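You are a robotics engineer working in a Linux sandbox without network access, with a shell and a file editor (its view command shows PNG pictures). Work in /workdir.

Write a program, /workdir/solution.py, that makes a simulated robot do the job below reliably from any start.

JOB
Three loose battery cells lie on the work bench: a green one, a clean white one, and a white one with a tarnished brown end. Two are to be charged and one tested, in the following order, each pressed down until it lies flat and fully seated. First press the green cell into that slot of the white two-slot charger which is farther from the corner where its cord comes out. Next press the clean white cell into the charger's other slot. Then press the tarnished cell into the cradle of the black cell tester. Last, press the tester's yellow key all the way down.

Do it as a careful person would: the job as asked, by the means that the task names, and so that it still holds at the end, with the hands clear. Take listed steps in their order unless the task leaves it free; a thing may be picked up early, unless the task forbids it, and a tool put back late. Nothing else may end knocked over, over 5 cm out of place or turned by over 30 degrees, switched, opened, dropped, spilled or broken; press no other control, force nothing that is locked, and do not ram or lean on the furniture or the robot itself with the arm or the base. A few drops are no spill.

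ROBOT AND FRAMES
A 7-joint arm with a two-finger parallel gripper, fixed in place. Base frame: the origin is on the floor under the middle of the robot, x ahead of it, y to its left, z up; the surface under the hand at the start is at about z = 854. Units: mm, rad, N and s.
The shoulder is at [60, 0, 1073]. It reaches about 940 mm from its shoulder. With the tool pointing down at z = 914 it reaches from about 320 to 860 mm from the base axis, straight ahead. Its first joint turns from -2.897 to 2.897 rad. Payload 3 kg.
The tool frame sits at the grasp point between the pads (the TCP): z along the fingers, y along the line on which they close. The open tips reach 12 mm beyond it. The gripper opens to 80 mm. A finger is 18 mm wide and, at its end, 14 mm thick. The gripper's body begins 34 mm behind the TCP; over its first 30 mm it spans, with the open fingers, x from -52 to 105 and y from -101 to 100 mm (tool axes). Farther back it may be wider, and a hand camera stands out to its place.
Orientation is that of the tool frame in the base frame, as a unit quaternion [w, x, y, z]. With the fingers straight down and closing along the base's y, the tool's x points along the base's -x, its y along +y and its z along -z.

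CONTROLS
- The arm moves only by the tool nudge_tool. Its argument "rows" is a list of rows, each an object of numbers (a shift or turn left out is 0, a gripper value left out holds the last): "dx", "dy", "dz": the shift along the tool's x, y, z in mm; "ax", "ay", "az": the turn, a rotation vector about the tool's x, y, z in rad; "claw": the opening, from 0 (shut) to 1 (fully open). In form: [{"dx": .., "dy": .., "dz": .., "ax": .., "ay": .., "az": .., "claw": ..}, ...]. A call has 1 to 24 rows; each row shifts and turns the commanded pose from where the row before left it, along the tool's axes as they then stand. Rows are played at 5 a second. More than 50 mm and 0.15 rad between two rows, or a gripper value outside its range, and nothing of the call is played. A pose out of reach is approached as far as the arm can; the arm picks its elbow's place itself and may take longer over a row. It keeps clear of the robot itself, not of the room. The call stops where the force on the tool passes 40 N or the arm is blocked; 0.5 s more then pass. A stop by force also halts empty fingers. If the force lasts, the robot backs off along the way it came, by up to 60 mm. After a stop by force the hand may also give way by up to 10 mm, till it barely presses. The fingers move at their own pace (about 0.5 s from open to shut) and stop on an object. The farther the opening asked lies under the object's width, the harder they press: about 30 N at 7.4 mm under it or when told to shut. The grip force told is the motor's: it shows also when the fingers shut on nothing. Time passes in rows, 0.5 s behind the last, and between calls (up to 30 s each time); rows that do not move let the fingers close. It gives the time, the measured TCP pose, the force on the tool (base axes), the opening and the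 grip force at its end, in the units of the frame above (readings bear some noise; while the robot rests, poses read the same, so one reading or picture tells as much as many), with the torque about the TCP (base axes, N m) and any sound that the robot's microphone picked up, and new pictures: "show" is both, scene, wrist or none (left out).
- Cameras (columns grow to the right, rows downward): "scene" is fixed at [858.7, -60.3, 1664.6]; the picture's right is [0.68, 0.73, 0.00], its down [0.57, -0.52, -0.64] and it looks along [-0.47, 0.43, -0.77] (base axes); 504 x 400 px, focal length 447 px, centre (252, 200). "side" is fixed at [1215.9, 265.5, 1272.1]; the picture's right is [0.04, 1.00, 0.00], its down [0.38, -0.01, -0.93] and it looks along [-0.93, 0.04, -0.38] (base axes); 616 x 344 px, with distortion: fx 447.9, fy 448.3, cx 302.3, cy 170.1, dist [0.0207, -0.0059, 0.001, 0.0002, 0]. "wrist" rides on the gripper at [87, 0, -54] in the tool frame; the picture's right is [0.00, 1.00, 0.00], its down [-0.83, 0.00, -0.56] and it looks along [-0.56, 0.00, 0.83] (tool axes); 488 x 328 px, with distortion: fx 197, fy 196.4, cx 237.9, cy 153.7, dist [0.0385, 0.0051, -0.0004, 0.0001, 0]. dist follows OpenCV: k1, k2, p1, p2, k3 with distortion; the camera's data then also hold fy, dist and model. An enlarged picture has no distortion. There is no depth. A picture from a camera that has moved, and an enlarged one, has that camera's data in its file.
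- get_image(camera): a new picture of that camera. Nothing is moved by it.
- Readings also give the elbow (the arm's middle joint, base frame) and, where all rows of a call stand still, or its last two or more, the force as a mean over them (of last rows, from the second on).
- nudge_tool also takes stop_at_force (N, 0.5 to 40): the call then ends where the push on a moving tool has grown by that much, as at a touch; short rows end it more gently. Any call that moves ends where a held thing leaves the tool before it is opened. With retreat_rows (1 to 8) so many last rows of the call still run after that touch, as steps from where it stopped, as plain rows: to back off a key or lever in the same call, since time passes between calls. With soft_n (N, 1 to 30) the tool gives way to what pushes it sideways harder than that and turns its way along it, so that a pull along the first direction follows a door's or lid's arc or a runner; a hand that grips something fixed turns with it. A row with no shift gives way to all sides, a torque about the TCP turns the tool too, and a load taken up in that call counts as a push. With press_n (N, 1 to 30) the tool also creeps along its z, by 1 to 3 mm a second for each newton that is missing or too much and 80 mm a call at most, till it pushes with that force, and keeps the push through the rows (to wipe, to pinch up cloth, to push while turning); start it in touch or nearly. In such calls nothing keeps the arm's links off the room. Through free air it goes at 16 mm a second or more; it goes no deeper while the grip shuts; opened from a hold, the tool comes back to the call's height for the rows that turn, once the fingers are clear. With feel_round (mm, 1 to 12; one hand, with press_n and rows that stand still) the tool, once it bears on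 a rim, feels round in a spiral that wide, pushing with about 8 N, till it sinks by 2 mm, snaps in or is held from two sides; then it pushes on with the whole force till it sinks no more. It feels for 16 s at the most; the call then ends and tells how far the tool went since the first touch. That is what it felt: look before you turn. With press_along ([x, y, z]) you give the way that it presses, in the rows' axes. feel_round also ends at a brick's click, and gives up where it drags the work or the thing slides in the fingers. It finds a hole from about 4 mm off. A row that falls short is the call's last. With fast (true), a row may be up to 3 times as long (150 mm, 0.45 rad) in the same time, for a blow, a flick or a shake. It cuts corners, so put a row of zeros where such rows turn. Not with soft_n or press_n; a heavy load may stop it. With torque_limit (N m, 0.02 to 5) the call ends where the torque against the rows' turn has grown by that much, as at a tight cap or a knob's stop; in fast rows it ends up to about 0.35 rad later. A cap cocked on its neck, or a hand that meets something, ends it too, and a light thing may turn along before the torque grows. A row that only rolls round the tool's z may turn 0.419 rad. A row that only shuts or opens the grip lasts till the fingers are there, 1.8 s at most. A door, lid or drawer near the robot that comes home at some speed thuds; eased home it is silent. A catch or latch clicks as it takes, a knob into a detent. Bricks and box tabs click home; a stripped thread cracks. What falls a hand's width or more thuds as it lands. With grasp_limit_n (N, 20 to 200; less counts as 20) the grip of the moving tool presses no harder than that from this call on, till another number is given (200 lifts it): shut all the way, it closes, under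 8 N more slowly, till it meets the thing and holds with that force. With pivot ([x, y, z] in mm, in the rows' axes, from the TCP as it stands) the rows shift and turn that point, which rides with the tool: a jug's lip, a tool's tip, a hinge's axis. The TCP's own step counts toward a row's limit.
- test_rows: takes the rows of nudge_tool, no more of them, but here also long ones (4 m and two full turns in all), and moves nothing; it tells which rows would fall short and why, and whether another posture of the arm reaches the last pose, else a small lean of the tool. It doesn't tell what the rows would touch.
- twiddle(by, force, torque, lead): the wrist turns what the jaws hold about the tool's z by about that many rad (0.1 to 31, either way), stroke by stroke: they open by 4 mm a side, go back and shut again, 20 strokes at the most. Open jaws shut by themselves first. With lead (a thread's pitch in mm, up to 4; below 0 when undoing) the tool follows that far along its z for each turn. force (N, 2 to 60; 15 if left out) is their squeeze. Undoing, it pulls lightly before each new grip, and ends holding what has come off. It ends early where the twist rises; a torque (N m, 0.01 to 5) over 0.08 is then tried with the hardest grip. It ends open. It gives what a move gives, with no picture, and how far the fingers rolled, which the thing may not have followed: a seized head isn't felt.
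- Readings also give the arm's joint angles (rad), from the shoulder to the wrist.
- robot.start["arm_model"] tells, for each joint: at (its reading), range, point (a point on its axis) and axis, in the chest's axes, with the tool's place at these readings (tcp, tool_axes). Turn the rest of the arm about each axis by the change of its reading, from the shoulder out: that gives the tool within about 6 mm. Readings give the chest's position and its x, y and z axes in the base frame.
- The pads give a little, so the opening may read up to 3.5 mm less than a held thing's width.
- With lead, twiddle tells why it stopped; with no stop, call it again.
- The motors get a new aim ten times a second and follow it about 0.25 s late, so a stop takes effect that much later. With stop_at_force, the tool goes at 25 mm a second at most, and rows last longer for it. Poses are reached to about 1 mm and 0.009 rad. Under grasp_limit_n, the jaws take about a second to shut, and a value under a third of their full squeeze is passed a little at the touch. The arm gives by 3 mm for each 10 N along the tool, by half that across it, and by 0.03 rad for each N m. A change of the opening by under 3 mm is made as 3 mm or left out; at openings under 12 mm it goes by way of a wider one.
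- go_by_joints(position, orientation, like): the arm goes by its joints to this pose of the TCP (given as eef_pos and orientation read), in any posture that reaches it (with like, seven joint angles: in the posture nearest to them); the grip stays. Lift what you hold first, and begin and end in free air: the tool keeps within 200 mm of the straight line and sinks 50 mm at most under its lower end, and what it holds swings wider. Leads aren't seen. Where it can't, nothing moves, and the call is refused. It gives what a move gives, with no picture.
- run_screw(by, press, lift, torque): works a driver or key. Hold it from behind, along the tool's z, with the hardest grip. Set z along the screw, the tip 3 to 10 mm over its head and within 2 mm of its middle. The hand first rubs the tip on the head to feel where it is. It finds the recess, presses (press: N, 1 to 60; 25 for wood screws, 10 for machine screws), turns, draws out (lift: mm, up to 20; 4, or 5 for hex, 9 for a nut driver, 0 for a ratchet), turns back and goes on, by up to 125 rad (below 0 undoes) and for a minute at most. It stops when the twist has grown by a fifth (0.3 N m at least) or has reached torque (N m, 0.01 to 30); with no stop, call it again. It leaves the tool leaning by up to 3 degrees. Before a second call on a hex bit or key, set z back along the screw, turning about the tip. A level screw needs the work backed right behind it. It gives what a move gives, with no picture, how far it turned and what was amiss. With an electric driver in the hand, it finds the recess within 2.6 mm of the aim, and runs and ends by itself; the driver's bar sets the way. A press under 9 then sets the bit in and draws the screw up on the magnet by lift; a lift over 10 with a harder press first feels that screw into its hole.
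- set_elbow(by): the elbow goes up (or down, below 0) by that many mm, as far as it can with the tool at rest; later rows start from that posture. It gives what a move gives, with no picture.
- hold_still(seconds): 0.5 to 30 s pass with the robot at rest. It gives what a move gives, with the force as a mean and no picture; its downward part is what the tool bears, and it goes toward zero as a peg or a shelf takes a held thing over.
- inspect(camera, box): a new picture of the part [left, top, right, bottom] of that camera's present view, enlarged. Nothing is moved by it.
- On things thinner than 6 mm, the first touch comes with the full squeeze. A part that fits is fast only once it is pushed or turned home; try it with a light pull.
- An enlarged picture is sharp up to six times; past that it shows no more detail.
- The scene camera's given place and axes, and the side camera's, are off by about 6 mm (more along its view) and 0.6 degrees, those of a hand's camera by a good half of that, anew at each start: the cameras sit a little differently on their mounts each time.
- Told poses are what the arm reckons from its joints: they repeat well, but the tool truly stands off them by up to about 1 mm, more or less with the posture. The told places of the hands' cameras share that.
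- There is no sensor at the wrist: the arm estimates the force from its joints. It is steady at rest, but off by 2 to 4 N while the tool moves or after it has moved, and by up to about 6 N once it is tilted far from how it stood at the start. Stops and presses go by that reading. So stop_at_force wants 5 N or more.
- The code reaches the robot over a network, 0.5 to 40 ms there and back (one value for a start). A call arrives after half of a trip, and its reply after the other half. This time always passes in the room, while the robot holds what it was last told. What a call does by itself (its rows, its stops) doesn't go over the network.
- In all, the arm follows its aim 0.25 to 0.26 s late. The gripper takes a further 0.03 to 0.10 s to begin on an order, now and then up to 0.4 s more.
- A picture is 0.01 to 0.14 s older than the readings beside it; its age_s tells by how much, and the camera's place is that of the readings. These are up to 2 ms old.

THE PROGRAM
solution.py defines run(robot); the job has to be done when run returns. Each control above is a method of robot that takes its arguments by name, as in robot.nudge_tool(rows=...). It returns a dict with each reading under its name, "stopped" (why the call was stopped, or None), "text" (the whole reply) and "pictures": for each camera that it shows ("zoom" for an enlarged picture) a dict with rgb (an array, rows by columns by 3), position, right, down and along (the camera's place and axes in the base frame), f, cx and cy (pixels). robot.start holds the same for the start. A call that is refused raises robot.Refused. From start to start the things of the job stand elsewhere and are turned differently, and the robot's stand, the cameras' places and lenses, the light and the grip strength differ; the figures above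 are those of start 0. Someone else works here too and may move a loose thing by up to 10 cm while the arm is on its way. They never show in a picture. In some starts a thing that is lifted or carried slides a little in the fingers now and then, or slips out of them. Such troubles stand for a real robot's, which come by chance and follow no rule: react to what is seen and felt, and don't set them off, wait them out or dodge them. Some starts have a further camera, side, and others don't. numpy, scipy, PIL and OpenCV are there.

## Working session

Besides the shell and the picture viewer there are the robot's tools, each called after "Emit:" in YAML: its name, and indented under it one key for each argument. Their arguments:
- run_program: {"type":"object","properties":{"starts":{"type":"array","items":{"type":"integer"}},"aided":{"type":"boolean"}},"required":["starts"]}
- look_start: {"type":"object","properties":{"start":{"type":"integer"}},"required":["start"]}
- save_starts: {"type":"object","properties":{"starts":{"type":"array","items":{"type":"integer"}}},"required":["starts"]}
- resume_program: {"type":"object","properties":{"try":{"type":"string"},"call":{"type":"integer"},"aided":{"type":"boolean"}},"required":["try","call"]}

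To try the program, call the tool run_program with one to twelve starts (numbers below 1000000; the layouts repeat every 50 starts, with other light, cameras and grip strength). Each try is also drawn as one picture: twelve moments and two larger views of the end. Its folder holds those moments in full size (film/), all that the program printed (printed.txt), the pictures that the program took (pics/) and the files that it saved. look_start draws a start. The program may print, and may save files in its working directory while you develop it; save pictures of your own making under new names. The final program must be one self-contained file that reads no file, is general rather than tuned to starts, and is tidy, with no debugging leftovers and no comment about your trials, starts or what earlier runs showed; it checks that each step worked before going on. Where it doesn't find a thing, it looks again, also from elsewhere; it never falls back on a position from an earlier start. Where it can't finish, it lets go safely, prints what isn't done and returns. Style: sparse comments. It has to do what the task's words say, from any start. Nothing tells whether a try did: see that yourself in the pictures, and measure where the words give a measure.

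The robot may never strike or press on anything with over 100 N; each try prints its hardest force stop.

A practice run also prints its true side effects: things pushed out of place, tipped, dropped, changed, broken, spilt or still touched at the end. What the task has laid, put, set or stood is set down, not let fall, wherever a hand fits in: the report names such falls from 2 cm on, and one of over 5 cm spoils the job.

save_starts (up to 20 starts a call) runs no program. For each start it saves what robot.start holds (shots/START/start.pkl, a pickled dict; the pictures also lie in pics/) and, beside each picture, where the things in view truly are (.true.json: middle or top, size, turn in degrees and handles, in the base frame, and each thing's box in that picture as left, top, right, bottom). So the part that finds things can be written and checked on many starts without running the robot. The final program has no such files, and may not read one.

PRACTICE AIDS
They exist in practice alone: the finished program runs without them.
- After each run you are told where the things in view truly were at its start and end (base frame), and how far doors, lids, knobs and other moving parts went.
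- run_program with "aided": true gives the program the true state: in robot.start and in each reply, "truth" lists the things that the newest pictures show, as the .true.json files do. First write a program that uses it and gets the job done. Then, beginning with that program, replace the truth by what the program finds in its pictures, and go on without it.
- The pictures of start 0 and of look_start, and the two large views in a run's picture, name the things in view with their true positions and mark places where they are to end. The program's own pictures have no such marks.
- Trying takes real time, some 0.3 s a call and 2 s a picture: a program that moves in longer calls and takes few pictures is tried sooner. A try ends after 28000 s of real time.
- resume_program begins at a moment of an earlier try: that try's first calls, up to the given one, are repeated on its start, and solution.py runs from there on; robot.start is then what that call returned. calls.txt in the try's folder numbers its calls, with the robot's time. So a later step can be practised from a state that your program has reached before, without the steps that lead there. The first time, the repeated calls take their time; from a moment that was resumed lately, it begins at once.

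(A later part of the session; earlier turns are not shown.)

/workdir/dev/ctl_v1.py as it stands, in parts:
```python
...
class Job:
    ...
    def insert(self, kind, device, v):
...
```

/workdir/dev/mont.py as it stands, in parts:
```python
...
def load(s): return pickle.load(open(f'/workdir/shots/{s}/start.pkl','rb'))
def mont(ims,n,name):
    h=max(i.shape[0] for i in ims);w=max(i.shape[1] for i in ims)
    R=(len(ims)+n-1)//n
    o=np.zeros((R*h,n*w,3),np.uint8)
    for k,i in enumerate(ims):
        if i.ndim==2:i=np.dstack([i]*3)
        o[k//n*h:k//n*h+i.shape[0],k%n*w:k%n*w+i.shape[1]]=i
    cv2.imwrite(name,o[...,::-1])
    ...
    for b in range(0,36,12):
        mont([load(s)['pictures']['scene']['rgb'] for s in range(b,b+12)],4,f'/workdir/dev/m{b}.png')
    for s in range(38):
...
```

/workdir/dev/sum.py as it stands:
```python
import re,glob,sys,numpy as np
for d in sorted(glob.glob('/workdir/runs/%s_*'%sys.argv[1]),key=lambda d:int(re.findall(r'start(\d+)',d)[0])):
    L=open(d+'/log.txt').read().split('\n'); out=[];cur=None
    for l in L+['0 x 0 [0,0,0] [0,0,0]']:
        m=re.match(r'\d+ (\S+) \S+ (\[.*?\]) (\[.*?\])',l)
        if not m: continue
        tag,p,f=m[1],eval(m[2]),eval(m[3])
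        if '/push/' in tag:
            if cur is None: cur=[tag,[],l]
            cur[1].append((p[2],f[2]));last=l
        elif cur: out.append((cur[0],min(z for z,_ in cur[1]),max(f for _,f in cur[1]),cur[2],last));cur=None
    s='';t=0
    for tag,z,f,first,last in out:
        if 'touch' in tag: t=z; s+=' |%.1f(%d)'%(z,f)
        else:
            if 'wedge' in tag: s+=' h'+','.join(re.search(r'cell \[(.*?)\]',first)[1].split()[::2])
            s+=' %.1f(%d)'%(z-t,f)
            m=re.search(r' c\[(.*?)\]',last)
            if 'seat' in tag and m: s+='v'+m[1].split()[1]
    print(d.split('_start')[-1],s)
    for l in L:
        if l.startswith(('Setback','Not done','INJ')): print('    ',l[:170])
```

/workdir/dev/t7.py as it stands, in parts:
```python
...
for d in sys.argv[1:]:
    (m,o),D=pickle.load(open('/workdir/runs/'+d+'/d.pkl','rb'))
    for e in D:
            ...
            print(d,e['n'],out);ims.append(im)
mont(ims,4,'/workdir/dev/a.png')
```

Emit:
run_program:
  starts: [14,15,16,17,18]
  aided: true

```text
start 14: the program ran to its end; ended at 253 s after 266 calls; force stops 0; side effects: none; picture: runs/010_start14/film.png
truly, at the start (base frame, mm): rechargeable cell middle [340.0, 268.0, 849.0], turned -30.0 degrees; front charger bay top [479.0, 491.0, 868.0], turned -44.0 degrees; rechargeable cell middle [413.0, 207.0, 849.0], turned -60.0 degrees; back charger bay top [514.0, 528.0, 868.0], turned -44.0 degrees; tarnished cell middle [606.0, 120.0, 849.0], turned -32.0 degrees; tester cradle top [614.0, 328.0, 864.0], turned -44.0 degrees; cell tester test key middle [679.0, 349.0, 871.0], slid to -0.0 (shut 0.0, open 5.0); cell tester middle [641.0, 357.0, 862.0], turned -44.0 degrees; stick lighter trigger middle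 [754.0, 193.0, 871.0], slid to -0.0 (shut 0.0, open 5.0); stick lighter middle [772.0, 176.0, 853.0], turned -44.0 degrees
truly, at the end (base frame, mm): rechargeable cell middle [480.0, 492.0, 875.0], turned -44.0 degrees; front charger bay top [480.0, 491.0, 868.0], turned -44.0 degrees; rechargeable cell middle [515.0, 529.0, 875.0], turned -44.0 degrees; back charger bay top [514.0, 527.0, 868.0], turned -44.0 degrees; tarnished cell middle [615.0, 329.0, 871.0], turned -44.0 degrees; tester cradle top [614.0, 328.0, 864.0], turned -44.0 degrees; cell tester test key middle [680.0, 348.0, 871.0], slid to -0.0 (shut 0.0, open 5.0); cell tester middle [642.0, 357.0, 862.0], turned -44.0 degrees; stick lighter middle [772.0, 176.0, 853.0], turned -44.0 degrees; stick lighter trigger middle [754.0, 193.0, 871.0], slid to -0.0 (shut 0.0, open 5.0); candle snuffer middle [830.0, 231.0, 858.0], turned -44.0 degrees; cell tray middle [758.0, 522.0, 850.0], turned -44.0 degrees; cell charger middle [511.0, 510.0, 864.0], turned -44.0 degrees; wind-up lamp crank middle [955.0, 265.0, 898.0], turned to -0.0 degrees (shut 0.0, open 360.0); wind-up lamp middle [1031.0, 344.0, 985.0], turned -44.0 degrees; walnut middle [931.0, 84.0, 862.0], turned -134.0 degrees
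truly, parts that move: cell tester test key slides from 0 (shut) to 5 (open) mm: -0 at the start, -0 to 5 on the way, -0 at the end; stick lighter trigger slides from 0 (shut) to 5 (open) mm: -0 at the start, -0 to -0 on the way, -0 at the end; lantern door turns from 0 (shut) to 120 (open) degrees: 0 at the start, 0 to 0 on the way, 0 at the end; lantern door turns from 0 (shut) to 120 (open) degrees: 0 at the start, 0 to 0 on the way, 0 at the end; wind-up lamp crank turns from 0 (shut) to 360 (open) degrees: -0 at the start, -0 to -0 on the way, -0 at the end; left work bench drawer slides from 0 (shut) to 320 (open) mm: 0 at the start, 0 to 0 on the way, 0 at the end

start 15: the program ran to its end; ended at 284 s after 276 calls; force stops 0; side effects: none; picture: runs/010_start15/film.png
truly, at the start (base frame, mm): rechargeable cell middle [413.0, 234.0, 855.0], turned -6.0 degrees; front charger bay top [632.0, 33.0, 874.0], turned -85.0 degrees; rechargeable cell middle [397.0, -42.0, 855.0], turned 177.0 degrees; back charger bay top [681.0, 38.0, 874.0], turned -85.0 degrees; tarnished cell middle [501.0, -245.0, 855.0], turned -174.0 degrees; tester cradle top [625.0, -178.0, 870.0], turned -85.0 degrees; cell tester test key middle [688.0, -206.0, 877.0], slid to -0.0 (shut 0.0, open 5.0); cell charger middle [667.0, 26.0, 870.0], turned -85.0 degrees; cell tester middle [665.0, -175.0, 868.0], turned -85.0 degrees; cell charger cord middle [766.0, 210.0, 863.0]; left work bench drawer middle [447.0, 44.0, 737.0], slid to 0.0 (shut 0.0, open 320.0); cell charger plug middle [843.0, 293.0, 968.0], turned -85.0 degrees
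truly, at the end (base frame, mm): rechargeable cell middle [631.0, 33.0, 881.0], turned -85.0 degrees; front charger bay top [631.0, 33.0, 874.0], turned -85.0 degrees; rechargeable cell middle [681.0, 38.0, 881.0], turned -85.0 degrees; back charger bay top [681.0, 38.0, 874.0], turned -85.0 degrees; tarnished cell middle [625.0, -179.0, 877.0], turned -85.0 degrees; tester cradle top [625.0, -179.0, 870.0], turned -85.0 degrees; cell tester test key middle [688.0, -206.0, 877.0], slid to -0.0 (shut 0.0, open 5.0); cell tester middle [665.0, -175.0, 868.0], turned -85.0 degrees; stick lighter middle [644.0, -397.0, 859.0], turned -85.0 degrees; stick lighter trigger middle [642.0, -372.0, 877.0], slid to -0.0 (shut 0.0, open 5.0); candle snuffer middle [724.0, -394.0, 864.0], turned -85.0 degrees; cell tray middle [861.0, -127.0, 856.0], turned -85.0 degrees; cell charger middle [667.0, 26.0, 870.0], turned -85.0 degrees; wind-up lamp crank middle [840.0, -450.0, 903.0], turned to -0.0 degrees (shut 0.0, open 360.0); lantern door middle [987.0, -120.0, 939.0], turned to 0.0 degrees (shut 0.0, open 120.0); wind-up lamp middle [949.0, -441.0, 990.0], turned -85.0 degrees
truly, parts that move: cell tester test key slides from 0 (shut) to 5 (open) mm: -0 at the start, -0 to 5 on the way, -0 at the end; left work bench drawer slides from 0 (shut) to 320 (open) mm: 0 at the start, 0 to 0 on the way, 0 at the end; lantern door turns from 0 (shut) to 120 (open) degrees: 0 at the start, 0 to 0 on the way, 0 at the end; lantern door turns from 0 (shut) to 120 (open) degrees: 0 at the start, 0 to 0 on the way, 0 at the end; stick lighter trigger slides from 0 (shut) to 5 (open) mm: -0 at the start, -0 to -0 on the way, -0 at the end; lantern door turns from 0 (shut) to 120 (open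) degrees: 0 at the start, 0 to 0 on the way, 0 at the end; wind-up lamp crank turns from 0 (shut) to 360 (open) degrees: -0 at the start, -0 to -0 on the way, -0 at the end

start 16: the program ran to its end; ended at 319 s after 369 calls; force stops 0; side effects: none; picture: runs/010_start16/film.png
truly, at the start (base frame, mm): rechargeable cell middle [228.0, 624.0, 860.0], turned -126.0 degrees; front charger bay top [471.0, 496.0, 879.0], turned -48.0 degrees; rechargeable cell middle [270.0, 324.0, 860.0], turned -71.0 degrees; back charger bay top [508.0, 529.0, 879.0], turned -48.0 degrees; tarnished cell middle [391.0, 98.0, 860.0], turned -83.0 degrees; tester cradle top [592.0, 323.0, 875.0], turned -48.0 degrees; cell tester test key middle [658.0, 338.0, 882.0], slid to -0.0 (shut 0.0, open 5.0); cell charger middle [504.0, 512.0, 875.0], turned -48.0 degrees; cell tester middle [622.0, 349.0, 873.0], turned -48.0 degrees
truly, at the end (base frame, mm): rechargeable cell middle [485.0, 493.0, 887.0], turned -45.0 degrees; front charger bay top [484.0, 493.0, 879.0], turned -45.0 degrees; rechargeable cell middle [408.0, 434.0, 860.0], turned -38.0 degrees; back charger bay top [520.0, 528.0, 879.0], turned -45.0 degrees; tarnished cell middle [391.0, 98.0, 860.0], turned -83.0 degrees; tester cradle top [592.0, 323.0, 875.0], turned -48.0 degrees; cell tester test key middle [658.0, 338.0, 882.0], slid to -0.0 (shut 0.0, open 5.0); cell charger middle [516.0, 511.0, 875.0], turned -45.0 degrees; cell tester middle [622.0, 349.0, 873.0], turned -48.0 degrees; left work bench drawer middle [316.0, 394.0, 742.0], slid to 0.0 (shut 0.0, open 320.0); cell charger cord middle [477.0, 717.0, 868.0]; cell tray middle [751.0, 504.0, 861.0], turned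 -48.0 degrees; cell charger plug middle [486.0, 831.0, 973.0], turned -48.0 degrees; stick lighter middle [738.0, 158.0, 864.0], turned -48.0 degrees; lantern door middle [735.0, 712.0, 944.0], turned to 0.0 degrees (shut 0.0, open 120.0)
truly, parts that move: cell tester test key slides from 0 (shut) to 5 (open) mm: -0 at the start, -0 to -0 on the way, -0 at the end; lantern door turns from 0 (shut) to 120 (open) degrees: 0 at the start, 0 to 0 on the way, 0 at the end; lantern door turns from 0 (shut) to 120 (open) degrees: 0 at the start, 0 to 0 on the way, 0 at the end; left work bench drawer slides from 0 (shut) to 320 (open) mm: 0 at the start, 0 to 0 on the way, 0 at the end; stick lighter trigger slides from 0 (shut) to 5 (open) mm: -0 at the start, -0 to -0 on the way, -0 at the end; wind-up lamp crank turns from 0 (shut) to 360 (open) degrees: -0 at the start, -0 to -0 on the way, -0 at the end; tool box lid turns from 0 (shut) to 105 (open) degrees: -0 at the start, -0 to -0 on the way, -0 at the end; lantern door turns from 0 (shut) to 120 (open) degrees: 0 at the start, 0 to 0 on the way, 0 at the end

start 17: the program ran to its end; ended at 995 s after 1109 calls; force stops 4, the hardest at 40 N; side effects: none; picture: runs/010_start17/film.png
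truly, at the start (base frame, mm): rechargeable cell middle [139.0, 445.0, 862.0], turned 6.0 degrees; front charger bay top [445.0, 475.0, 881.0], turned -40.0 degrees; rechargeable cell middle [405.0, 198.0, 862.0], turned 91.0 degrees; back charger bay top [477.0, 513.0, 881.0], turned -40.0 degrees; tarnished cell middle [501.0, 75.0, 862.0], turned 27.0 degrees; tester cradle top [590.0, 321.0, 877.0], turned -40.0 degrees; cell tester test key middle [654.0, 346.0, 884.0], slid to -0.0 (shut 0.0, open 5.0); cell charger middle [475.0, 496.0, 877.0], turned -40.0 degrees; cell charger plug middle [411.0, 808.0, 975.0], turned -40.0 degrees
truly, at the end (base frame, mm): rechargeable cell middle [450.0, 487.0, 888.0], turned -44.0 degrees; front charger bay top [449.0, 486.0, 881.0], turned -44.0 degrees; rechargeable cell middle [484.0, 523.0, 888.0], turned -44.0 degrees; back charger bay top [483.0, 522.0, 881.0], turned -44.0 degrees; tarnished cell middle [581.0, 332.0, 884.0], turned -42.0 degrees; tester cradle top [581.0, 331.0, 877.0], turned -43.0 degrees; cell tester test key middle [646.0, 353.0, 884.0], slid to -0.0 (shut 0.0, open 5.0); cell tester middle [608.0, 361.0, 875.0], turned -43.0 degrees; stick lighter middle [759.0, 180.0, 866.0], turned -40.0 degrees; stick lighter trigger middle [740.0, 196.0, 884.0], slid to -0.0 (shut 0.0, open 5.0); candle snuffer middle [813.0, 239.0, 871.0], turned -40.0 degrees; cell tray middle [721.0, 524.0, 863.0], turned -40.0 degrees; cell charger middle [480.0, 504.0, 877.0], turned -44.0 degrees; lantern door middle [805.0, 619.0, 946.0], turned to 0.0 degrees (shut 0.0, open 120.0); lantern door middle [674.0, 728.0, 946.0], turned to 0.0 degrees (shut 0.0, open 120.0); candle lantern middle [843.0, 670.0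, 991.0], turned -40.0 degrees
truly, parts that move: cell tester test key slides from 0 (shut) to 5 (open) mm: -0 at the start, -0 to 5 on the way, -0 at the end; lantern door turns from 0 (shut) to 120 (open) degrees: 0 at the start, 0 to 0 on the way, 0 at the end; lantern door turns from 0 (shut) to 120 (open) degrees: 0 at the start, 0 to 0 on the way, 0 at the end; left work bench drawer slides from 0 (shut) to 320 (open) mm: 0 at the start, 0 to 0 on the way, 0 at the end; stick lighter trigger slides from 0 (shut) to 5 (open) mm: -0 at the start, -0 to -0 on the way, -0 at the end; wind-up lamp crank turns from 0 (shut) to 360 (open) degrees: -0 at the start, -0 to -0 on the way, -0 at the end; lantern door turns from 0 (shut) to 120 (open) degrees: 0 at the start, 0 to 0 on the way, 0 at the end; middle work bench drawer slides from 0 (shut) to 320 (open) mm: 0 at the start, 0 to 0 on the way, 0 at the end

start 18: the program ran to its end; ended at 362 s after 356 calls; force stops 0; side effects: none; picture: runs/010_start18/film.png
truly, at the start (base frame, mm): rechargeable cell middle [291.0, 373.0, 856.0], turned 62.0 degrees; front charger bay top [477.0, 454.0, 875.0], turned -47.0 degrees; rechargeable cell middle [422.0, 233.0, 856.0], turned 79.0 degrees; back charger bay top [513.0, 488.0, 875.0], turned -47.0 degrees; tarnished cell middle [532.0, 208.0, 856.0], turned -135.0 degrees; tester cradle top [602.0, 283.0, 871.0], turned -47.0 degrees; cell tester test key middle [668.0, 300.0, 878.0], slid to -0.0 (shut 0.0, open 5.0); left work bench drawer middle [325.0, 348.0, 738.0], slid to 0.0 (shut 0.0, open 320.0); cell charger middle [509.0, 470.0, 871.0], turned -47.0 degrees
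truly, at the end (base frame, mm): rechargeable cell middle [476.0, 456.0, 882.0], turned -47.0 degrees; front charger bay top [476.0, 456.0, 875.0], turned -47.0 degrees; rechargeable cell middle [513.0, 491.0, 882.0], turned -47.0 degrees; back charger bay top [512.0, 490.0, 875.0], turned -47.0 degrees; tarnished cell middle [605.0, 283.0, 878.0], turned -47.0 degrees; tester cradle top [604.0, 283.0, 871.0], turned -46.0 degrees; cell tester test key middle [670.0, 300.0, 878.0], slid to -0.0 (shut 0.0, open 5.0); cell tester middle [633.0, 310.0, 869.0], turned -46.0 degrees; stick lighter middle [753.0, 123.0, 860.0], turned -47.0 degrees; stick lighter trigger middle [736.0, 141.0, 878.0], slid to -0.0 (shut 0.0, open 5.0); candle snuffer middle [813.0, 175.0, 865.0], turned -47.0 degrees; cell tray middle [757.0, 469.0, 857.0], turned -47.0 degrees; cell charger middle [508.0, 472.0, 871.0], turned -47.0 degrees; wind-up lamp crank middle [939.0, 202.0, 904.0], turned to -0.0 degrees (shut 0.0, open 360.0); lantern door middle [851.0, 553.0, 940.0], turned to 0.0 degrees (shut 0.0, open 120.0); wind-up lamp middle [1019.0, 277.0, 991.0], turned -47.0 degrees
truly, parts that move: cell tester test key slides from 0 (shut) to 5 (open) mm: -0 at the start, -0 to 5 on the way, -0 at the end; left work bench drawer slides from 0 (shut) to 320 (open) mm: 0 at the start, 0 to 0 on the way, 0 at the end; lantern door turns from 0 (shut) to 120 (open) degrees: 0 at the start, 0 to 0 on the way, 0 at the end; lantern door turns from 0 (shut) to 120 (open) degrees: 0 at the start, 0 to 0 on the way, 0 at the end; stick lighter trigger slides from 0 (shut) to 5 (open) mm: -0 at the start, -0 to -0 on the way, -0 at the end; wind-up lamp crank turns from 0 (shut) to 360 (open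) degrees: -0 at the start, -0 to -0 on the way, -0 at the end; lantern door turns from 0 (shut) to 120 (open) degrees: 0 at the start, 0 to 0 on the way, 0 at the end; middle work bench drawer slides from 0 (shut) to 320 (open) mm: 0 at the start, 0 to 0 on the way, 0 at the end
```

```bash
cd /workdir && python3 dev/sum.py 010
```

```text
14  |854.7(5) |854.7(5) h1.6,5.1 33.9(10) 40.0(16)v1.4 |854.9(7) |854.7(6) h1.1,7.5 34.3(7) 39.9(17)v1.4 |854.9(5) |854.7(6) h-1.3,6.1 29.4(7) 35.8(15)v0.7 29.8(14)
     INJ ('drop', 'carry', 0.5)
     Setback: injected drop
     INJ ('drop', 'carry', 0.5)
     Setback: injected drop
     INJ ('drop', 'carry', 0.5)
     Setback: injected drop
15  |860.5(6) |868.3(13) |860.6(7) h-0.4,5.8 33.9(10) 39.7(16)v0. |860.4(10) |860.4(5) h-0.,6.2 33.7(11) 39.8(22)v0. |860.5(8) |860.5(4) h-1.3,6.3 30.3(7) 35.8(18)v0. 29.8(17)
     INJ ('drop', 'carry', 1)
     Setback: injected drop
     INJ ('drop', 'carry', 1)
     Setback: injected drop
     INJ ('drop', 'carry', 1)
     Setback: injected drop
16  |865.8(5) 39.6(20)v1.4 |865.8(9) |897.2(11) |897.3(10) |897.1(11) |897.6(11) |865.6(7)
     INJ ('drop', 'settle', 1)
     Setback: injected drop
     INJ ('drop', 'settle', 1)
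     Setback: injected drop
     Setback: the white cell was missed
     Setback: stopped in row 3: the force on the tool changed by as much as was asked; the commanded pose now lies on the row's line, as far along as the tool got
     Setback: the white cell was missed
     Setback: the white cell was missed
     Setback: stopped in row 2: the force on the tool changed by as much as was asked; the commanded pose now lies on the row's line, as far along as the tool got
     Setback: the white cell needs a better grip
     Not done: seat the clean white cell, seat the tarnished cell, press the tester's key
17  |867.0(7) h-4.7,5.7 32.4(11) 46.3(34)v1.4 48.9(32)v1.4 42.2(17)v2.2 45.7(32)v1.4 45.9(32)v2.2 46.3(34)v2.1 43.9(32)v2.1 42.9(32)v2.1 |899.1(12) |872.9(7) |867.1(5) |868.3(6) |866.8(8) h0.4,6. 34.4(8) 40.0(16)v0.7 |867.0(7) h-4.6,6.6 33.8(11) 46.5(33)v1.4 48.0(33)v1.4 43.0(23)v2.1 43.7(31)v2.1 |899.1(11) |873.0(10) |867.3(7) |867.6(5) |867.1(7) h0.6,5.4 33.9(10) 39.8(16)v1.4 |867.2(6) h7.5,5.6 29.9(11) 42.4(14)v-0.8 39.3(32)v-0.8 44.3(31)v-0.8 41.8(34)v0.7 41.9(34)v0.7 39.0(32)v1.4 43.9(33)v0.7 40.1(28)v2.2 |895.0(13) |872.5(10) |867.3(5) |867.1(4) |867.0(7) h0.4,6.5 30.0(12) 36.0(20)v1.4 30.0(19)
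     INJ ('axial', 5)
     Setback: the cell did not go home
     Setback: the cell did not go home
     Setback: the green cell needs a better grip
     Setback: the charger's slot is not where it was
     INJ ('axial', -5)
     Setback: the cell did not go home
     Setback: the white cell was not found
     Setback: the white cell was not found
     Setback: the white cell needs a better grip
     Setback: the charger's slot is not where it was
     INJ ('axial', 7)
     Setback: the cell did not go home
     Setback: the cell did not go home
     Setback: the tarnished cell needs a better grip
     Setback: the tester's slot is not where it was
18  |860.9(7) |861.2(7) |863.6(9) |861.1(5) h-0.9,6.4 33.7(9) 39.5(20)v0.7 |861.0(9) |861.1(5) |861.4(4) |861.0(3) h2.6,9.2 34.4(11) 39.9(21)v1.4 |861.0(7) |861.1(6) |862.7(11) |860.8(4) h-1.1,8.7 29.6(7) 36.1(16)v0.7 30.0(15)
     INJ ('drop', 'carry', 0.8)
     Setback: injected drop
     Setback: the green cell needs a better grip
     INJ ('drop', 'carry', 0.8)
     Setback: injected drop
     Setback: the white cell needs a better grip
     INJ ('drop', 'carry', 0.8)
     Setback: injected drop
     Setback: the tarnished cell needs a better grip
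```

```bash
cd /workdir && cat > dev/pm.py <<'E'
import sys,pickle,cv2,re
sys.path.insert(0,'/workdir/dev')
from mont import *
ims=[]
for d in sys.argv[3:]:
    _,D=pickle.load(open('/workdir/runs/'+d+'/d.pkl','rb'))
    E=eval("[e for e in D if re.search(sys.argv[1],e['tag'])]["+sys.argv[2]+"]")
    for e in E: ims.append(cv2.putText(cv2.resize(e['pic']['rgb'],(366,246),interpolation=cv2.INTER_AREA),d[-2:]+':%d'%e['n'],(5,20),0,.6,(0,255,255),2))
mont(ims,min(4,len(ims)),'/workdir/dev/a.png')
E
python3 dev/pm.py search_device 1:12:2 010_start16 010_start17; awk '/INJ/{n++} n>=2' runs/010_start16/log.txt | grep -E "pick/(approach|grip)|Setback" | cut -c1-190 | head -24
```

```text
Setback: injected drop
134 load/pick/approach 123.0 [442.2, 495.3, 897.4] [-1.1, -1.1, 4.2] 57.7 0.1 cell [-23.2 -18.8  11.3] t3 slot [471.0, 496.0] c[-0.1  1.4] t[-18.8 -21.9] 
138 load/pick/grip 126.9 [442.2, 495.1, 896.1] [-0.7, -0.3, 0.7] 0.0 13.0 cell [-25.1 -10.8   8.9] t3 slot [467.0, 503.0] c[-0.1  1.4] t[ -9.5 -24.2] 
139 load/pick/grip 128.2 [442.2, 495.1, 896.1] [-0.8, -0.3, 0.7] 57.7 0.2 cell [-25.1 -10.8   8.9] t3 slot [467.0, 503.0] c[-0.1  1.4] t[ -9.5 -24.2] 
Setback: the white cell was missed
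157 load/pick/approach 143.8 [431.4, 520.3, 909.7] [-0.3, 0.2, 2.4] 18.6 0.0 cell [ 35.7 -18.2  22.7] t3 slot [467.0, 503.0] c[-0.1  1.4] t[-35.8 -16.8] !! ["stopped in row 3: the force on t
Setback: stopped in row 3: the force on the tool changed by as much as was asked; the commanded pose now lies on the row's line, as far along as the tool got
174 load/pick/approach 159.2 [448.2, 499.4, 897.5] [0.8, 1.3, 3.3] 58.0 0.0 cell [-18.2  -9.   11.6] t3 slot [467.0, 503.0] c[-0.1  1.4] t[ -9.  -16.9] 
178 load/pick/grip 163.1 [447.9, 498.9, 897.6] [-0.2, -0.5, 4.8] 0.0 15.0 cell [-21.9 -24.   11.5] t3 slot [479.0, 494.0] c[0.7 0.7] t[-25.5 -18.5] 
179 load/pick/grip 164.4 [447.7, 499.1, 897.7] [-0.1, -0.1, 4.8] 57.5 0.1 cell [-22.1 -25.7  10.8] t3 slot [480.0, 493.0] c[0.7 0.7] t[-27.5 -18. ] 
Setback: the white cell was missed
246 load/pick/approach 214.6 [455.2, 486.7, 897.3] [-0.2, -0.6, 6.1] 57.5 0.0 cell [-22.4 -14.2  11.5] t3 slot [480.0, 493.0] c[0.7 0.7] t[-13.5 -21.8] 
250 load/pick/grip 218.5 [455.9, 486.8, 897.4] [1.6, -1.0, 3.4] 0.0 12.5 cell [-24.2   0.9  11.5] t3 slot [471.0, 505.0] c[0.6 0.8] t[  4.2 -23.3] 
251 load/pick/grip 219.8 [455.8, 486.4, 896.1] [-0.8, -0.5, 0.2] 57.7 0.0 cell [-24.1 -17.4   9.1] t3 slot [484.0, 492.0] c[0.7 0.7] t[-16.  -23.9] 
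Setback: the white cell was missed
301 load/pick/approach 259.6 [496.9, 455.5, 909.7] [0.0, -0.1, 0.4] 20.7 0.0 cell [-34.9 -18.1  22.7] t3 slot [484.0, 492.0] c[0.  1.4] t[ 34.9 -16.7] !! ["stopped in row 2: the force on the
Setback: stopped in row 2: the force on the tool changed by as much as was asked; the commanded pose now lies on the row's line, as far along as the tool got
353 load/pick/approach 300.3 [516.7, 530.6, 897.7] [1.4, 0.9, 3.8] 20.9 0.5 cell [4.9 0.3 2.7] t6 slot [519.0, 528.0] c[1.4 0. ] t[-3.5  0.2] 
357 load/pick/grip 304.0 [516.9, 531.1, 897.6] [-0.2, 0.0, 4.4] 13.3 20.6 cell [ 5.1 -0.6  2.6] t5 slot [519.0, 528.0] c[1.4 1.4] t[-3.7  0.7] 
Setback: the white cell needs a better grip
```

View /workdir/dev/a.png

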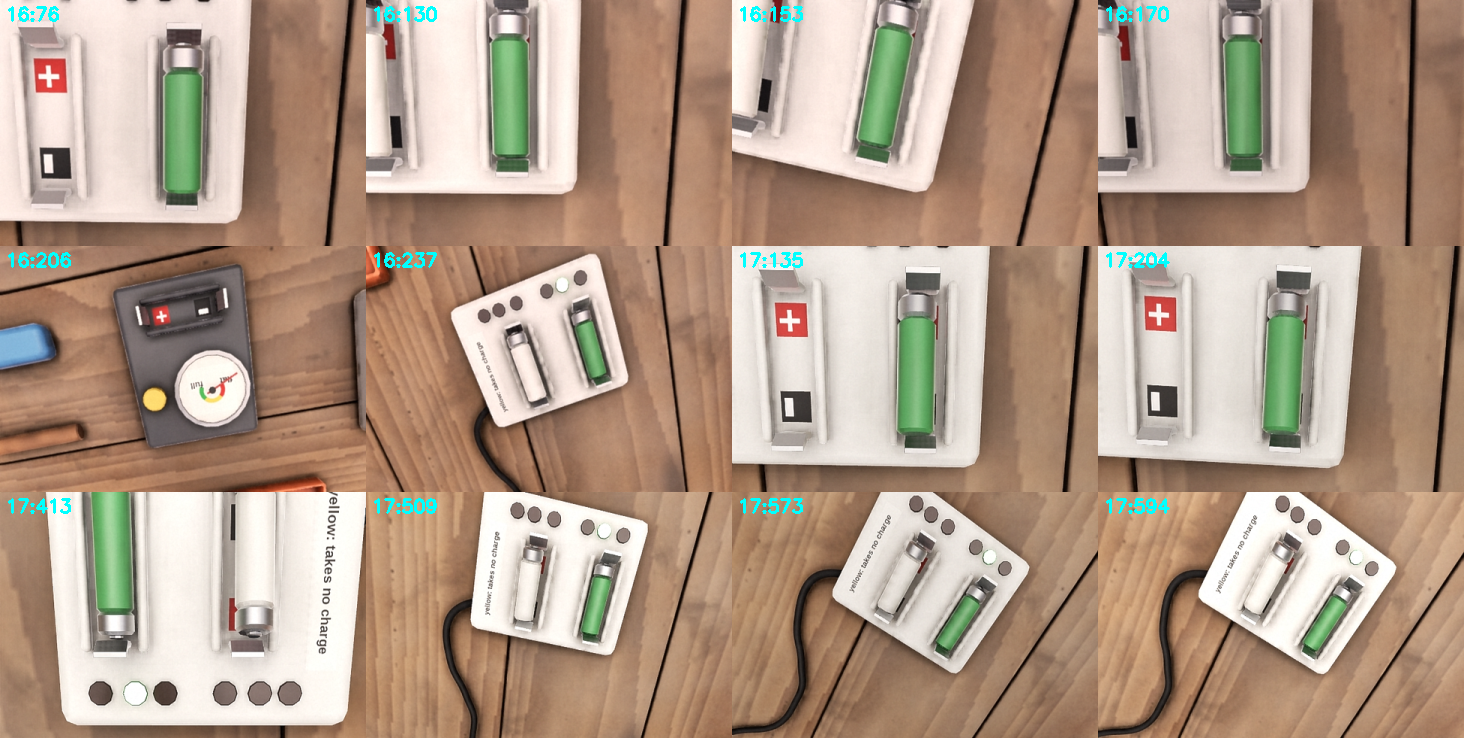

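```bash
cd /workdir && awk '/INJ/{n++} n==1' runs/010_start17/log.txt | grep -E "load/(wedge|seat)" | sed -E 's/load\///; s/push\/shift//' | cut -c1-175 | sed -n 4,52p
```

```text
64 wedge/settle/move 59.2 [444.6, 475.2, 919.7] [0.6, 1.5, 0.0] 12.9 39.9 cell [-4.6  0.2  6.7] t0 slot [445.0, 475.0] c[-5.  -0.3] t[-0.4 -0.1] 
65 wedge/move 60.5 [444.9, 475.6, 911.9] [1.1, 0.3, 2.4] 12.9 39.6 cell [-5.2 -0.1  5.9] t0 slot [445.0, 475.0] c[-5.6  0.5] t[-0.5  0.4] 
66 wedge/press/ 61.5 [445.2, 475.4, 910.7] [0.5, -2.4, 8.2] 12.9 40.1 cell [-4.7 -0.7  5.7] t2 slot [445.0, 475.0] c[-4.9  1.1] t[-0.1  0.4] 
67 wedge/press/ 62.4 [445.3, 475.4, 908.0] [2.2, -1.2, 9.1] 12.9 39.9 cell [-4.1  0.2  5. ] t7 slot [445.0, 475.0] c[-4.2  0.4] t[-0.   0.5] 
68 wedge/press/ 63.3 [445.4, 475.2, 905.2] [2.0, -0.8, 11.2] 12.9 40.2 cell [-4.4  0.1  4.3] t11 slot [445.0, 475.0] c[-4.2  0.4] t[0.2 0.4] 
69 wedge/press/ 64.2 [445.7, 475.4, 900.5] [1.4, -0.1, 9.6] 12.9 40.1 cell [-4.5  0.4  3.5] t19 slot [445.0, 475.0] c[-4.2  0.4] t[0.3 0.8] 
70 wedge/press/ 65.1 [446.2, 474.5, 899.4] [2.0, 0.4, 1.0] 12.9 40.2 cell [-4.1  0.1  3.4] t19 slot [445.0, 475.0] c[-2.8  0.2] t[1.2 0.4] 
71 wedge/grip 66.2 [446.0, 475.2, 899.5] [1.1, 0.8, 0.4] 18.9 0.1 cell [-0.6  0.8  6.5] t13 slot [445.0, 475.0] c[0. 0.] t[0.6 0.8] 
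72 seat/rise/shift 67.1 [446.0, 475.2, 922.7] [0.8, 0.3, -2.3] 18.9 0.1 cell [-0.7  0.7 29.7] t13 slot [445.0, 475.0] c[0. 0.] t[0.6 0.8] 
73 seat/settle/move 68.2 [445.6, 475.3, 921.9] [1.2, 0.4, -1.0] 18.9 0.0 cell [-0.3  0.6 28.9] t13 slot [445.0, 475.0] c[0. 0.] t[0.3 0.6] 
74 seat/grip 69.3 [445.7, 475.4, 921.7] [2.0, 0.2, 0.0] 0.0 31.1 cell [-0.3  0.7 28.7] t13 slot [445.0, 475.0] c[0. 0.] t[0.3 0.8] 
75 seat/press/ 70.2 [445.7, 475.3, 917.4] [1.4, 1.0, -0.8] 0.0 30.9 cell [-0.4  0.6 24.4] t13 slot [445.0, 475.0] c[0. 0.] t[0.3 0.7] 
76 seat/press/ 71.1 [445.7, 475.6, 914.7] [1.6, 1.6, 2.2] 0.0 30.6 cell [-0.2  0.9 21.7] t13 slot [445.0, 475.0] c[0. 0.] t[0.2 0.9] 
77 seat/press/ 72.0 [446.5, 475.3, 914.5] [1.9, 0.4, 8.7] 0.0 30.8 cell [-1.6  0.5 21.5] t13 slot [445.0, 475.0] c[-0.6  0.8] t[1.  1.2] 
78 seat/press/ 72.9 [448.8, 474.7, 914.1] [5.2, -5.3, 17.3] 0.0 30.9 cell [-3.   0.9 21.1] t13 slot [445.0, 475.0] c[0.1 1.4] t[3.1 2.2] 
79 seat/press/ 73.8 [449.2, 473.6, 913.4] [5.8, -6.8, 21.1] 0.0 30.8 cell [-4.   0.4 20.4] t13 slot [445.0, 476.0] c[0.8 0.6] t[4.8 0.9] 
80 seat/press/ 74.7 [449.2, 473.6, 913.3] [6.6, -9.6, 28.1] 0.0 31.1 cell [-4.   0.4 20.3] t13 slot [445.0, 476.0] c[0.8 0.6] t[4.8 0.9] 
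81 seat/press/ 75.6 [449.1, 473.6, 913.3] [8.5, -8.9, 29.6] 0.0 31.3 cell [-3.9  0.4 20.3] t13 slot [445.0, 476.0] c[0.8 0.6] t[4.7 0.8] 
82 seat/press/ 76.5 [449.1, 473.6, 913.3] [10.3, -8.1, 30.8] 0.0 30.1 cell [-4.5 -0.3 20.3] t13 slot [445.0, 476.0] c[0.1 1.4] t[4.7 0.8] 
83 seat/press/ 77.4 [449.0, 473.6, 913.3] [13.0, -8.7, 31.9] 0.0 31.6 cell [-4.5 -0.3 20.3] t13 slot [445.0, 476.0] c[0.1 1.4] t[4.6 0.7] 
84 seat/press/ 78.3 [448.9, 473.7, 913.3] [11.9, -9.9, 34.3] 0.0 30.7 cell [-5.1  0.3 20.3] t13 slot [444.0, 476.0] c[0.1 1.4] t[5.2 1.4] 
85 seat/press/ 79.2 [449.1, 473.8, 913.6] [2.4, -0.6, 1.4] 0.0 31.1 cell [-5.2  0.2 20.6] t13 slot [444.0, 476.0] c[0.1 1.4] t[5.3 1.6] 
86 seat/rise/shift 79.9 [448.7, 473.7, 921.4] [1.4, 0.8, -1.8] 0.0 31.2 cell [-5.  -0.2 28.4] t13 slot [444.0, 476.0] c[0.1 1.4] t[5.1 1.3] 
87 seat/settle/move 81.0 [438.1, 482.2, 921.6] [1.3, 1.1, -0.7] 0.0 30.9 cell [ 8.6 -0.5 28.6] t13 slot [444.0, 476.0] c[0.1 1.4] t[-8.5  1. ] 
88 seat/settle/move 81.8 [438.2, 482.1, 921.7] [1.3, 1.1, -0.8] 0.0 31.0 cell [ 8.5 -0.5 28.7] t13 slot [444.0, 476.0] c[0.1 1.4] t[-8.4  0.9] 
89 seat/grip 82.7 [438.2, 482.1, 921.7] [1.3, 1.0, -0.7] 0.0 31.2 cell [ 8.5 -0.5 28.7] t13 slot [444.0, 476.0] c[0.1 1.4] t[-8.4  0.9] 
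90 seat/press/ 83.6 [438.0, 482.3, 917.6] [1.8, 0.7, 0.5] 0.0 30.4 cell [ 8.8 -0.5 24.6] t13 slot [444.0, 476.0] c[0.1 1.4] t[-8.6  1. ] 
91 seat/press/ 84.6 [438.9, 482.4, 916.9] [2.6, -0.2, 4.9] 0.0 31.2 cell [ 8.2  0.2 23.9] t13 slot [444.0, 476.0] c[0.1 1.4] t[-8.   1.6] 
92 seat/press/ 85.5 [439.9, 482.0, 916.6] [3.5, -3.4, 12.4] 0.0 30.8 cell [ 7.2  0.7 23.6] t13 slot [444.0, 476.0] c[0.1 1.4] t[-7.  2.] 
93 seat/press/ 86.4 [440.5, 481.1, 916.0] [3.9, -5.9, 19.2] 0.0 31.1 cell [ 6.2  0.5 23. ] t13 slot [444.0, 476.0] c[0.1 1.4] t[-6.   1.7] 
94 seat/press/ 87.3 [440.5, 481.0, 916.0] [4.8, -6.4, 24.6] 0.0 30.4 cell [ 6.1  0.4 23. ] t13 slot [444.0, 476.0] c[0.1 1.4] t[-5.9  1.6] 
95 seat/press/ 88.2 [440.5, 481.0, 916.0] [6.0, -6.5, 29.3] 0.0 30.7 cell [ 6.1  0.5 23. ] t13 slot [444.0, 476.0] c[0.1 1.4] t[-5.9  1.6] 
96 seat/press/ 89.1 [440.4, 481.0, 916.0] [7.7, -5.8, 31.0] 0.0 31.6 cell [ 6.2  0.5 23. ] t13 slot [444.0, 476.0] c[0.1 1.4] t[-6.   1.5] 
97 seat/press/ 90.0 [440.4, 481.1, 915.9] [7.4, -6.2, 32.5] 0.0 31.3 cell [ 6.3  0.6 22.9] t13 slot [444.0, 476.0] c[0.1 1.4] t[-6.   1.6] 
98 seat/press/ 90.9 [440.5, 481.9, 916.5] [2.2, -0.5, 2.4] 0.0 30.5 cell [ 6.7  0.9 23.5] t13 slot [444.0, 476.0] c[0.1 1.4] t[-6.5  2.3] 
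99 seat/rise/shift 91.6 [439.8, 481.6, 921.4] [1.0, 0.9, -0.5] 0.0 30.9 cell [ 7.   0.2 28.4] t13 slot [444.0, 476.0] c[0.1 1.4] t[-6.8  1.6] 
100 seat/settle/move 92.9 [455.1, 468.4, 922.1] [0.8, 1.2, -1.2] 0.0 31.5 cell [-13.2  -0.   29.1] t13 slot [444.0, 476.0] c[0.1 1.4] t[13.4  1.3] 
101 seat/settle/move 93.6 [454.7, 468.6, 920.7] [1.7, 0.4, -0.2] 0.0 31.0 cell [-12.8  -0.2  27.7] t13 slot [444.0, 476.0] c[0.1 1.4] t[13.   1.2] 
102 seat/grip 94.5 [454.7, 468.6, 920.9] [1.7, 0.4, 0.0] 0.0 31.5 cell [-12.8  -0.2  27.9] t13 slot [444.0, 476.0] c[0.1 1.4] t[13.   1.2] 
103 seat/press/ 95.4 [454.3, 468.7, 917.0] [1.7, 0.7, 0.6] 0.0 31.0 cell [-12.4  -0.4  24. ] t13 slot [444.0, 476.0] c[0.1 1.4] t[12.6  1. ] 
104 seat/press/ 96.3 [455.3, 467.9, 913.3] [0.3, 0.1, 0.2] 0.0 30.8 cell [-13.7  -0.3  20.3] t13 slot [444.0, 476.0] c[0.1 1.4] t[13.9  1.1] 
105 seat/press/ 97.2 [454.9, 468.5, 911.7] [2.3, -0.4, 4.2] 0.0 30.9 cell [-13.   -0.   18.7] t13 slot [444.0, 476.0] c[0.1 1.4] t[13.2  1.3] 
106 seat/press/ 98.1 [455.7, 468.2, 911.7] [3.1, -4.5, 12.7] 0.0 31.5 cell [-13.8   0.3  18.7] t13 slot [444.0, 476.0] c[0.1 1.4] t[14.   1.5] 
107 seat/press/ 99.0 [457.1, 467.1, 911.1] [3.7, -6.5, 17.4] 0.0 30.7 cell [-15.5  -1.   18.1] t13 slot [444.0, 476.0] c[0.2 2.8] t[15.8  1.6] 
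108 seat/press/ 100.1 [457.9, 466.9, 909.2] [0.4, 0.4, -0.8] 9.9 0.0 cell [-17.   -0.   16.2] t13 slot [444.0, 476.0] c[-0.6  2.2] t[16.5  2.3] !! ['stopped in row 2: the forc
109 seat/rise/shift 101.3 [458.1, 466.9, 924.3] [1.8, 1.6, -0.1] 0.0 0.0 cell [-17.1   0.3  31.3] t13 slot [444.0, 476.0] c[-0.6  2.2] t[16.6  2.4] 
110 seat/settle/move 102.6 [446.4, 474.8, 920.4] [0.6, 0.1, -0.7] 0.0 0.1 cell [-3.2 -1.5 27.4] t13 slot [444.0, 476.0] c[-0.6  2.2] t[2.6 0.7] 
111 seat/settle/move 103.3 [446.5, 474.9, 921.6] [2.1, 0.8, 0.0] 0.0 0.1 cell [-3.2 -1.4 28.6] t13 slot [444.0, 476.0] c[-0.6  2.2] t[2.6 0.8] 
112 seat/grip 104.3 [446.5, 474.9, 921.5] [2.2, 0.8, 0.0] 0.0 0.1 cell [-3.2 -1.4 28.5] t13 slot [444.0, 476.0] c[-0.6  2.2] t[2.6 0.8] 
```

```bash
cd /workdir && grep -E "load/(wedge/(press|grip)|seat)" runs/009_start37/log.txt | sed -E 's/load\///; s/push\/shift//' | cut -c1-175 | sed -n 17,36p
```

```text
84 seat/press/ 77.8 [462.4, 539.8, 897.2] [-1.4, -2.2, 18.0] 0.0 22.3 cell [-0.4  0.2 19.2] t1 slot [462.0, 540.0] c[0. 0.] t[0.4 0.2] 
85 seat/press/ 78.7 [462.4, 539.7, 897.4] [0.7, 0.2, -0.8] 0.0 22.5 cell [-0.5 -0.  19.4] t0 slot [462.0, 540.0] c[0. 0.] t[0.5 0.1] 
115 wedge/press/ 111.3 [500.8, 571.7, 897.2] [1.7, 1.6, -0.2] 12.9 29.2 cell [-1.3  0.5  8.2] t1 slot [501.0, 571.0] c[0.6 0.8] t[-0.7  0.3] 
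116 wedge/press/ 112.2 [501.1, 572.0, 896.8] [-1.3, -0.2, 5.2] 12.9 29.0 cell [-1.3  0.1  7.8] t1 slot [501.0, 571.0] c[0.6 0.8] t[-0.7  0.7] 
117 wedge/press/ 113.2 [501.3, 572.3, 894.9] [0.4, 0.7, 9.3] 12.9 28.9 cell [-1.5 -0.3  7.9] t1 slot [501.0, 571.0] c[0.6 0.8] t[-0.8  1.1] 
118 wedge/press/ 114.1 [501.2, 572.3, 891.0] [1.2, 2.9, 7.6] 12.9 28.8 cell [-1.5 -0.2  8. ] t1 slot [501.0, 571.0] c[0.6 0.8] t[-0.9  1. ] 
119 wedge/press/ 115.0 [501.3, 572.3, 891.0] [1.5, 0.9, 0.5] 12.9 28.7 cell [-1.5 -0.2  8. ] t1 slot [501.0, 571.0] c[0.6 0.8] t[-0.8  1.1] 
120 wedge/grip 116.1 [501.3, 572.3, 890.9] [1.7, 0.6, -0.1] 18.9 0.1 cell [-1.5 -0.2  7.9] t1 slot [501.0, 571.0] c[0.6 0.8] t[-0.8  1.1] 
121 seat/rise/shift 117.0 [501.5, 571.9, 913.9] [1.5, 0.2, -1.1] 18.9 0.1 cell [-1.1  0.  30.9] t1 slot [501.0, 571.0] c[0.6 0.8] t[-0.4  1. ] 
122 seat/settle/move 118.1 [501.0, 572.4, 911.6] [0.8, 0.3, -1.4] 18.9 0.1 cell [-1.7 -0.2 28.6] t1 slot [501.0, 571.0] c[0.6 0.8] t[-1.1  0.9] 
123 seat/grip 119.2 [501.0, 572.4, 911.6] [0.8, 0.3, -1.5] 0.0 22.4 cell [-1.7 -0.2 28.6] t1 slot [501.0, 571.0] c[0.6 0.8] t[-1.1  0.9] 
124 seat/press/ 120.1 [501.3, 572.6, 907.2] [1.3, 0.3, -1.2] 0.0 22.5 cell [-1.7 -0.5 24.2] t1 slot [501.0, 571.0] c[0.6 0.8] t[-1.1  1.2] 
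125 seat/press/ 121.0 [501.0, 572.6, 903.3] [1.4, 0.2, -1.1] 0.0 22.7 cell [-1.9 -0.3 20.3] t1 slot [501.0, 571.0] c[0.6 0.8] t[-1.2  1. ] 
126 seat/press/ 121.9 [501.1, 572.9, 902.3] [0.5, -1.0, 3.8] 0.0 22.2 cell [-2.1 -0.6 19.3] t1 slot [501.0, 571.0] c[0.6 0.8] t[-1.4  1.3] 
127 seat/press/ 122.8 [501.3, 572.8, 901.3] [0.6, 0.4, 7.7] 0.0 22.1 cell [-1.8 -0.7 19.3] t1 slot [501.0, 571.0] c[0.6 0.8] t[-1.2  1.4] 
128 seat/press/ 123.7 [501.5, 573.1, 897.7] [1.6, 1.3, 7.9] 0.0 22.9 cell [-1.8  0.3 18.7] t3 slot [501.0, 571.0] c[0.5 2.2] t[-1.3  1.7] 
129 seat/press/ 124.6 [501.6, 573.2, 897.2] [1.7, 0.2, 12.6] 0.0 22.5 cell [-1.8  0.1 19.2] t3 slot [501.0, 571.0] c[0.5 2.2] t[-1.3  1.9] 
130 seat/press/ 125.5 [501.6, 573.2, 897.2] [1.1, 1.2, 17.0] 0.0 22.2 cell [-1.9  0.  19.2] t3 slot [501.0, 571.0] c[0.5 2.2] t[-1.3  1.9] 
131 seat/press/ 126.4 [501.8, 573.4, 897.4] [1.4, 0.4, 1.9] 0.0 21.9 cell [-1.8 -0.  19.4] t2 slot [501.0, 571.0] c[0.5 2.2] t[-1.4  2.1] 
161 wedge/press/ 155.8 [575.2, 361.3, 893.5] [1.1, 0.8, -0.9] 12.9 29.2 cell [-0.7  0.4  6.5] t1 slot [575.0, 361.0] c[0.6 0.8] t[-0.1  0.3] 
```

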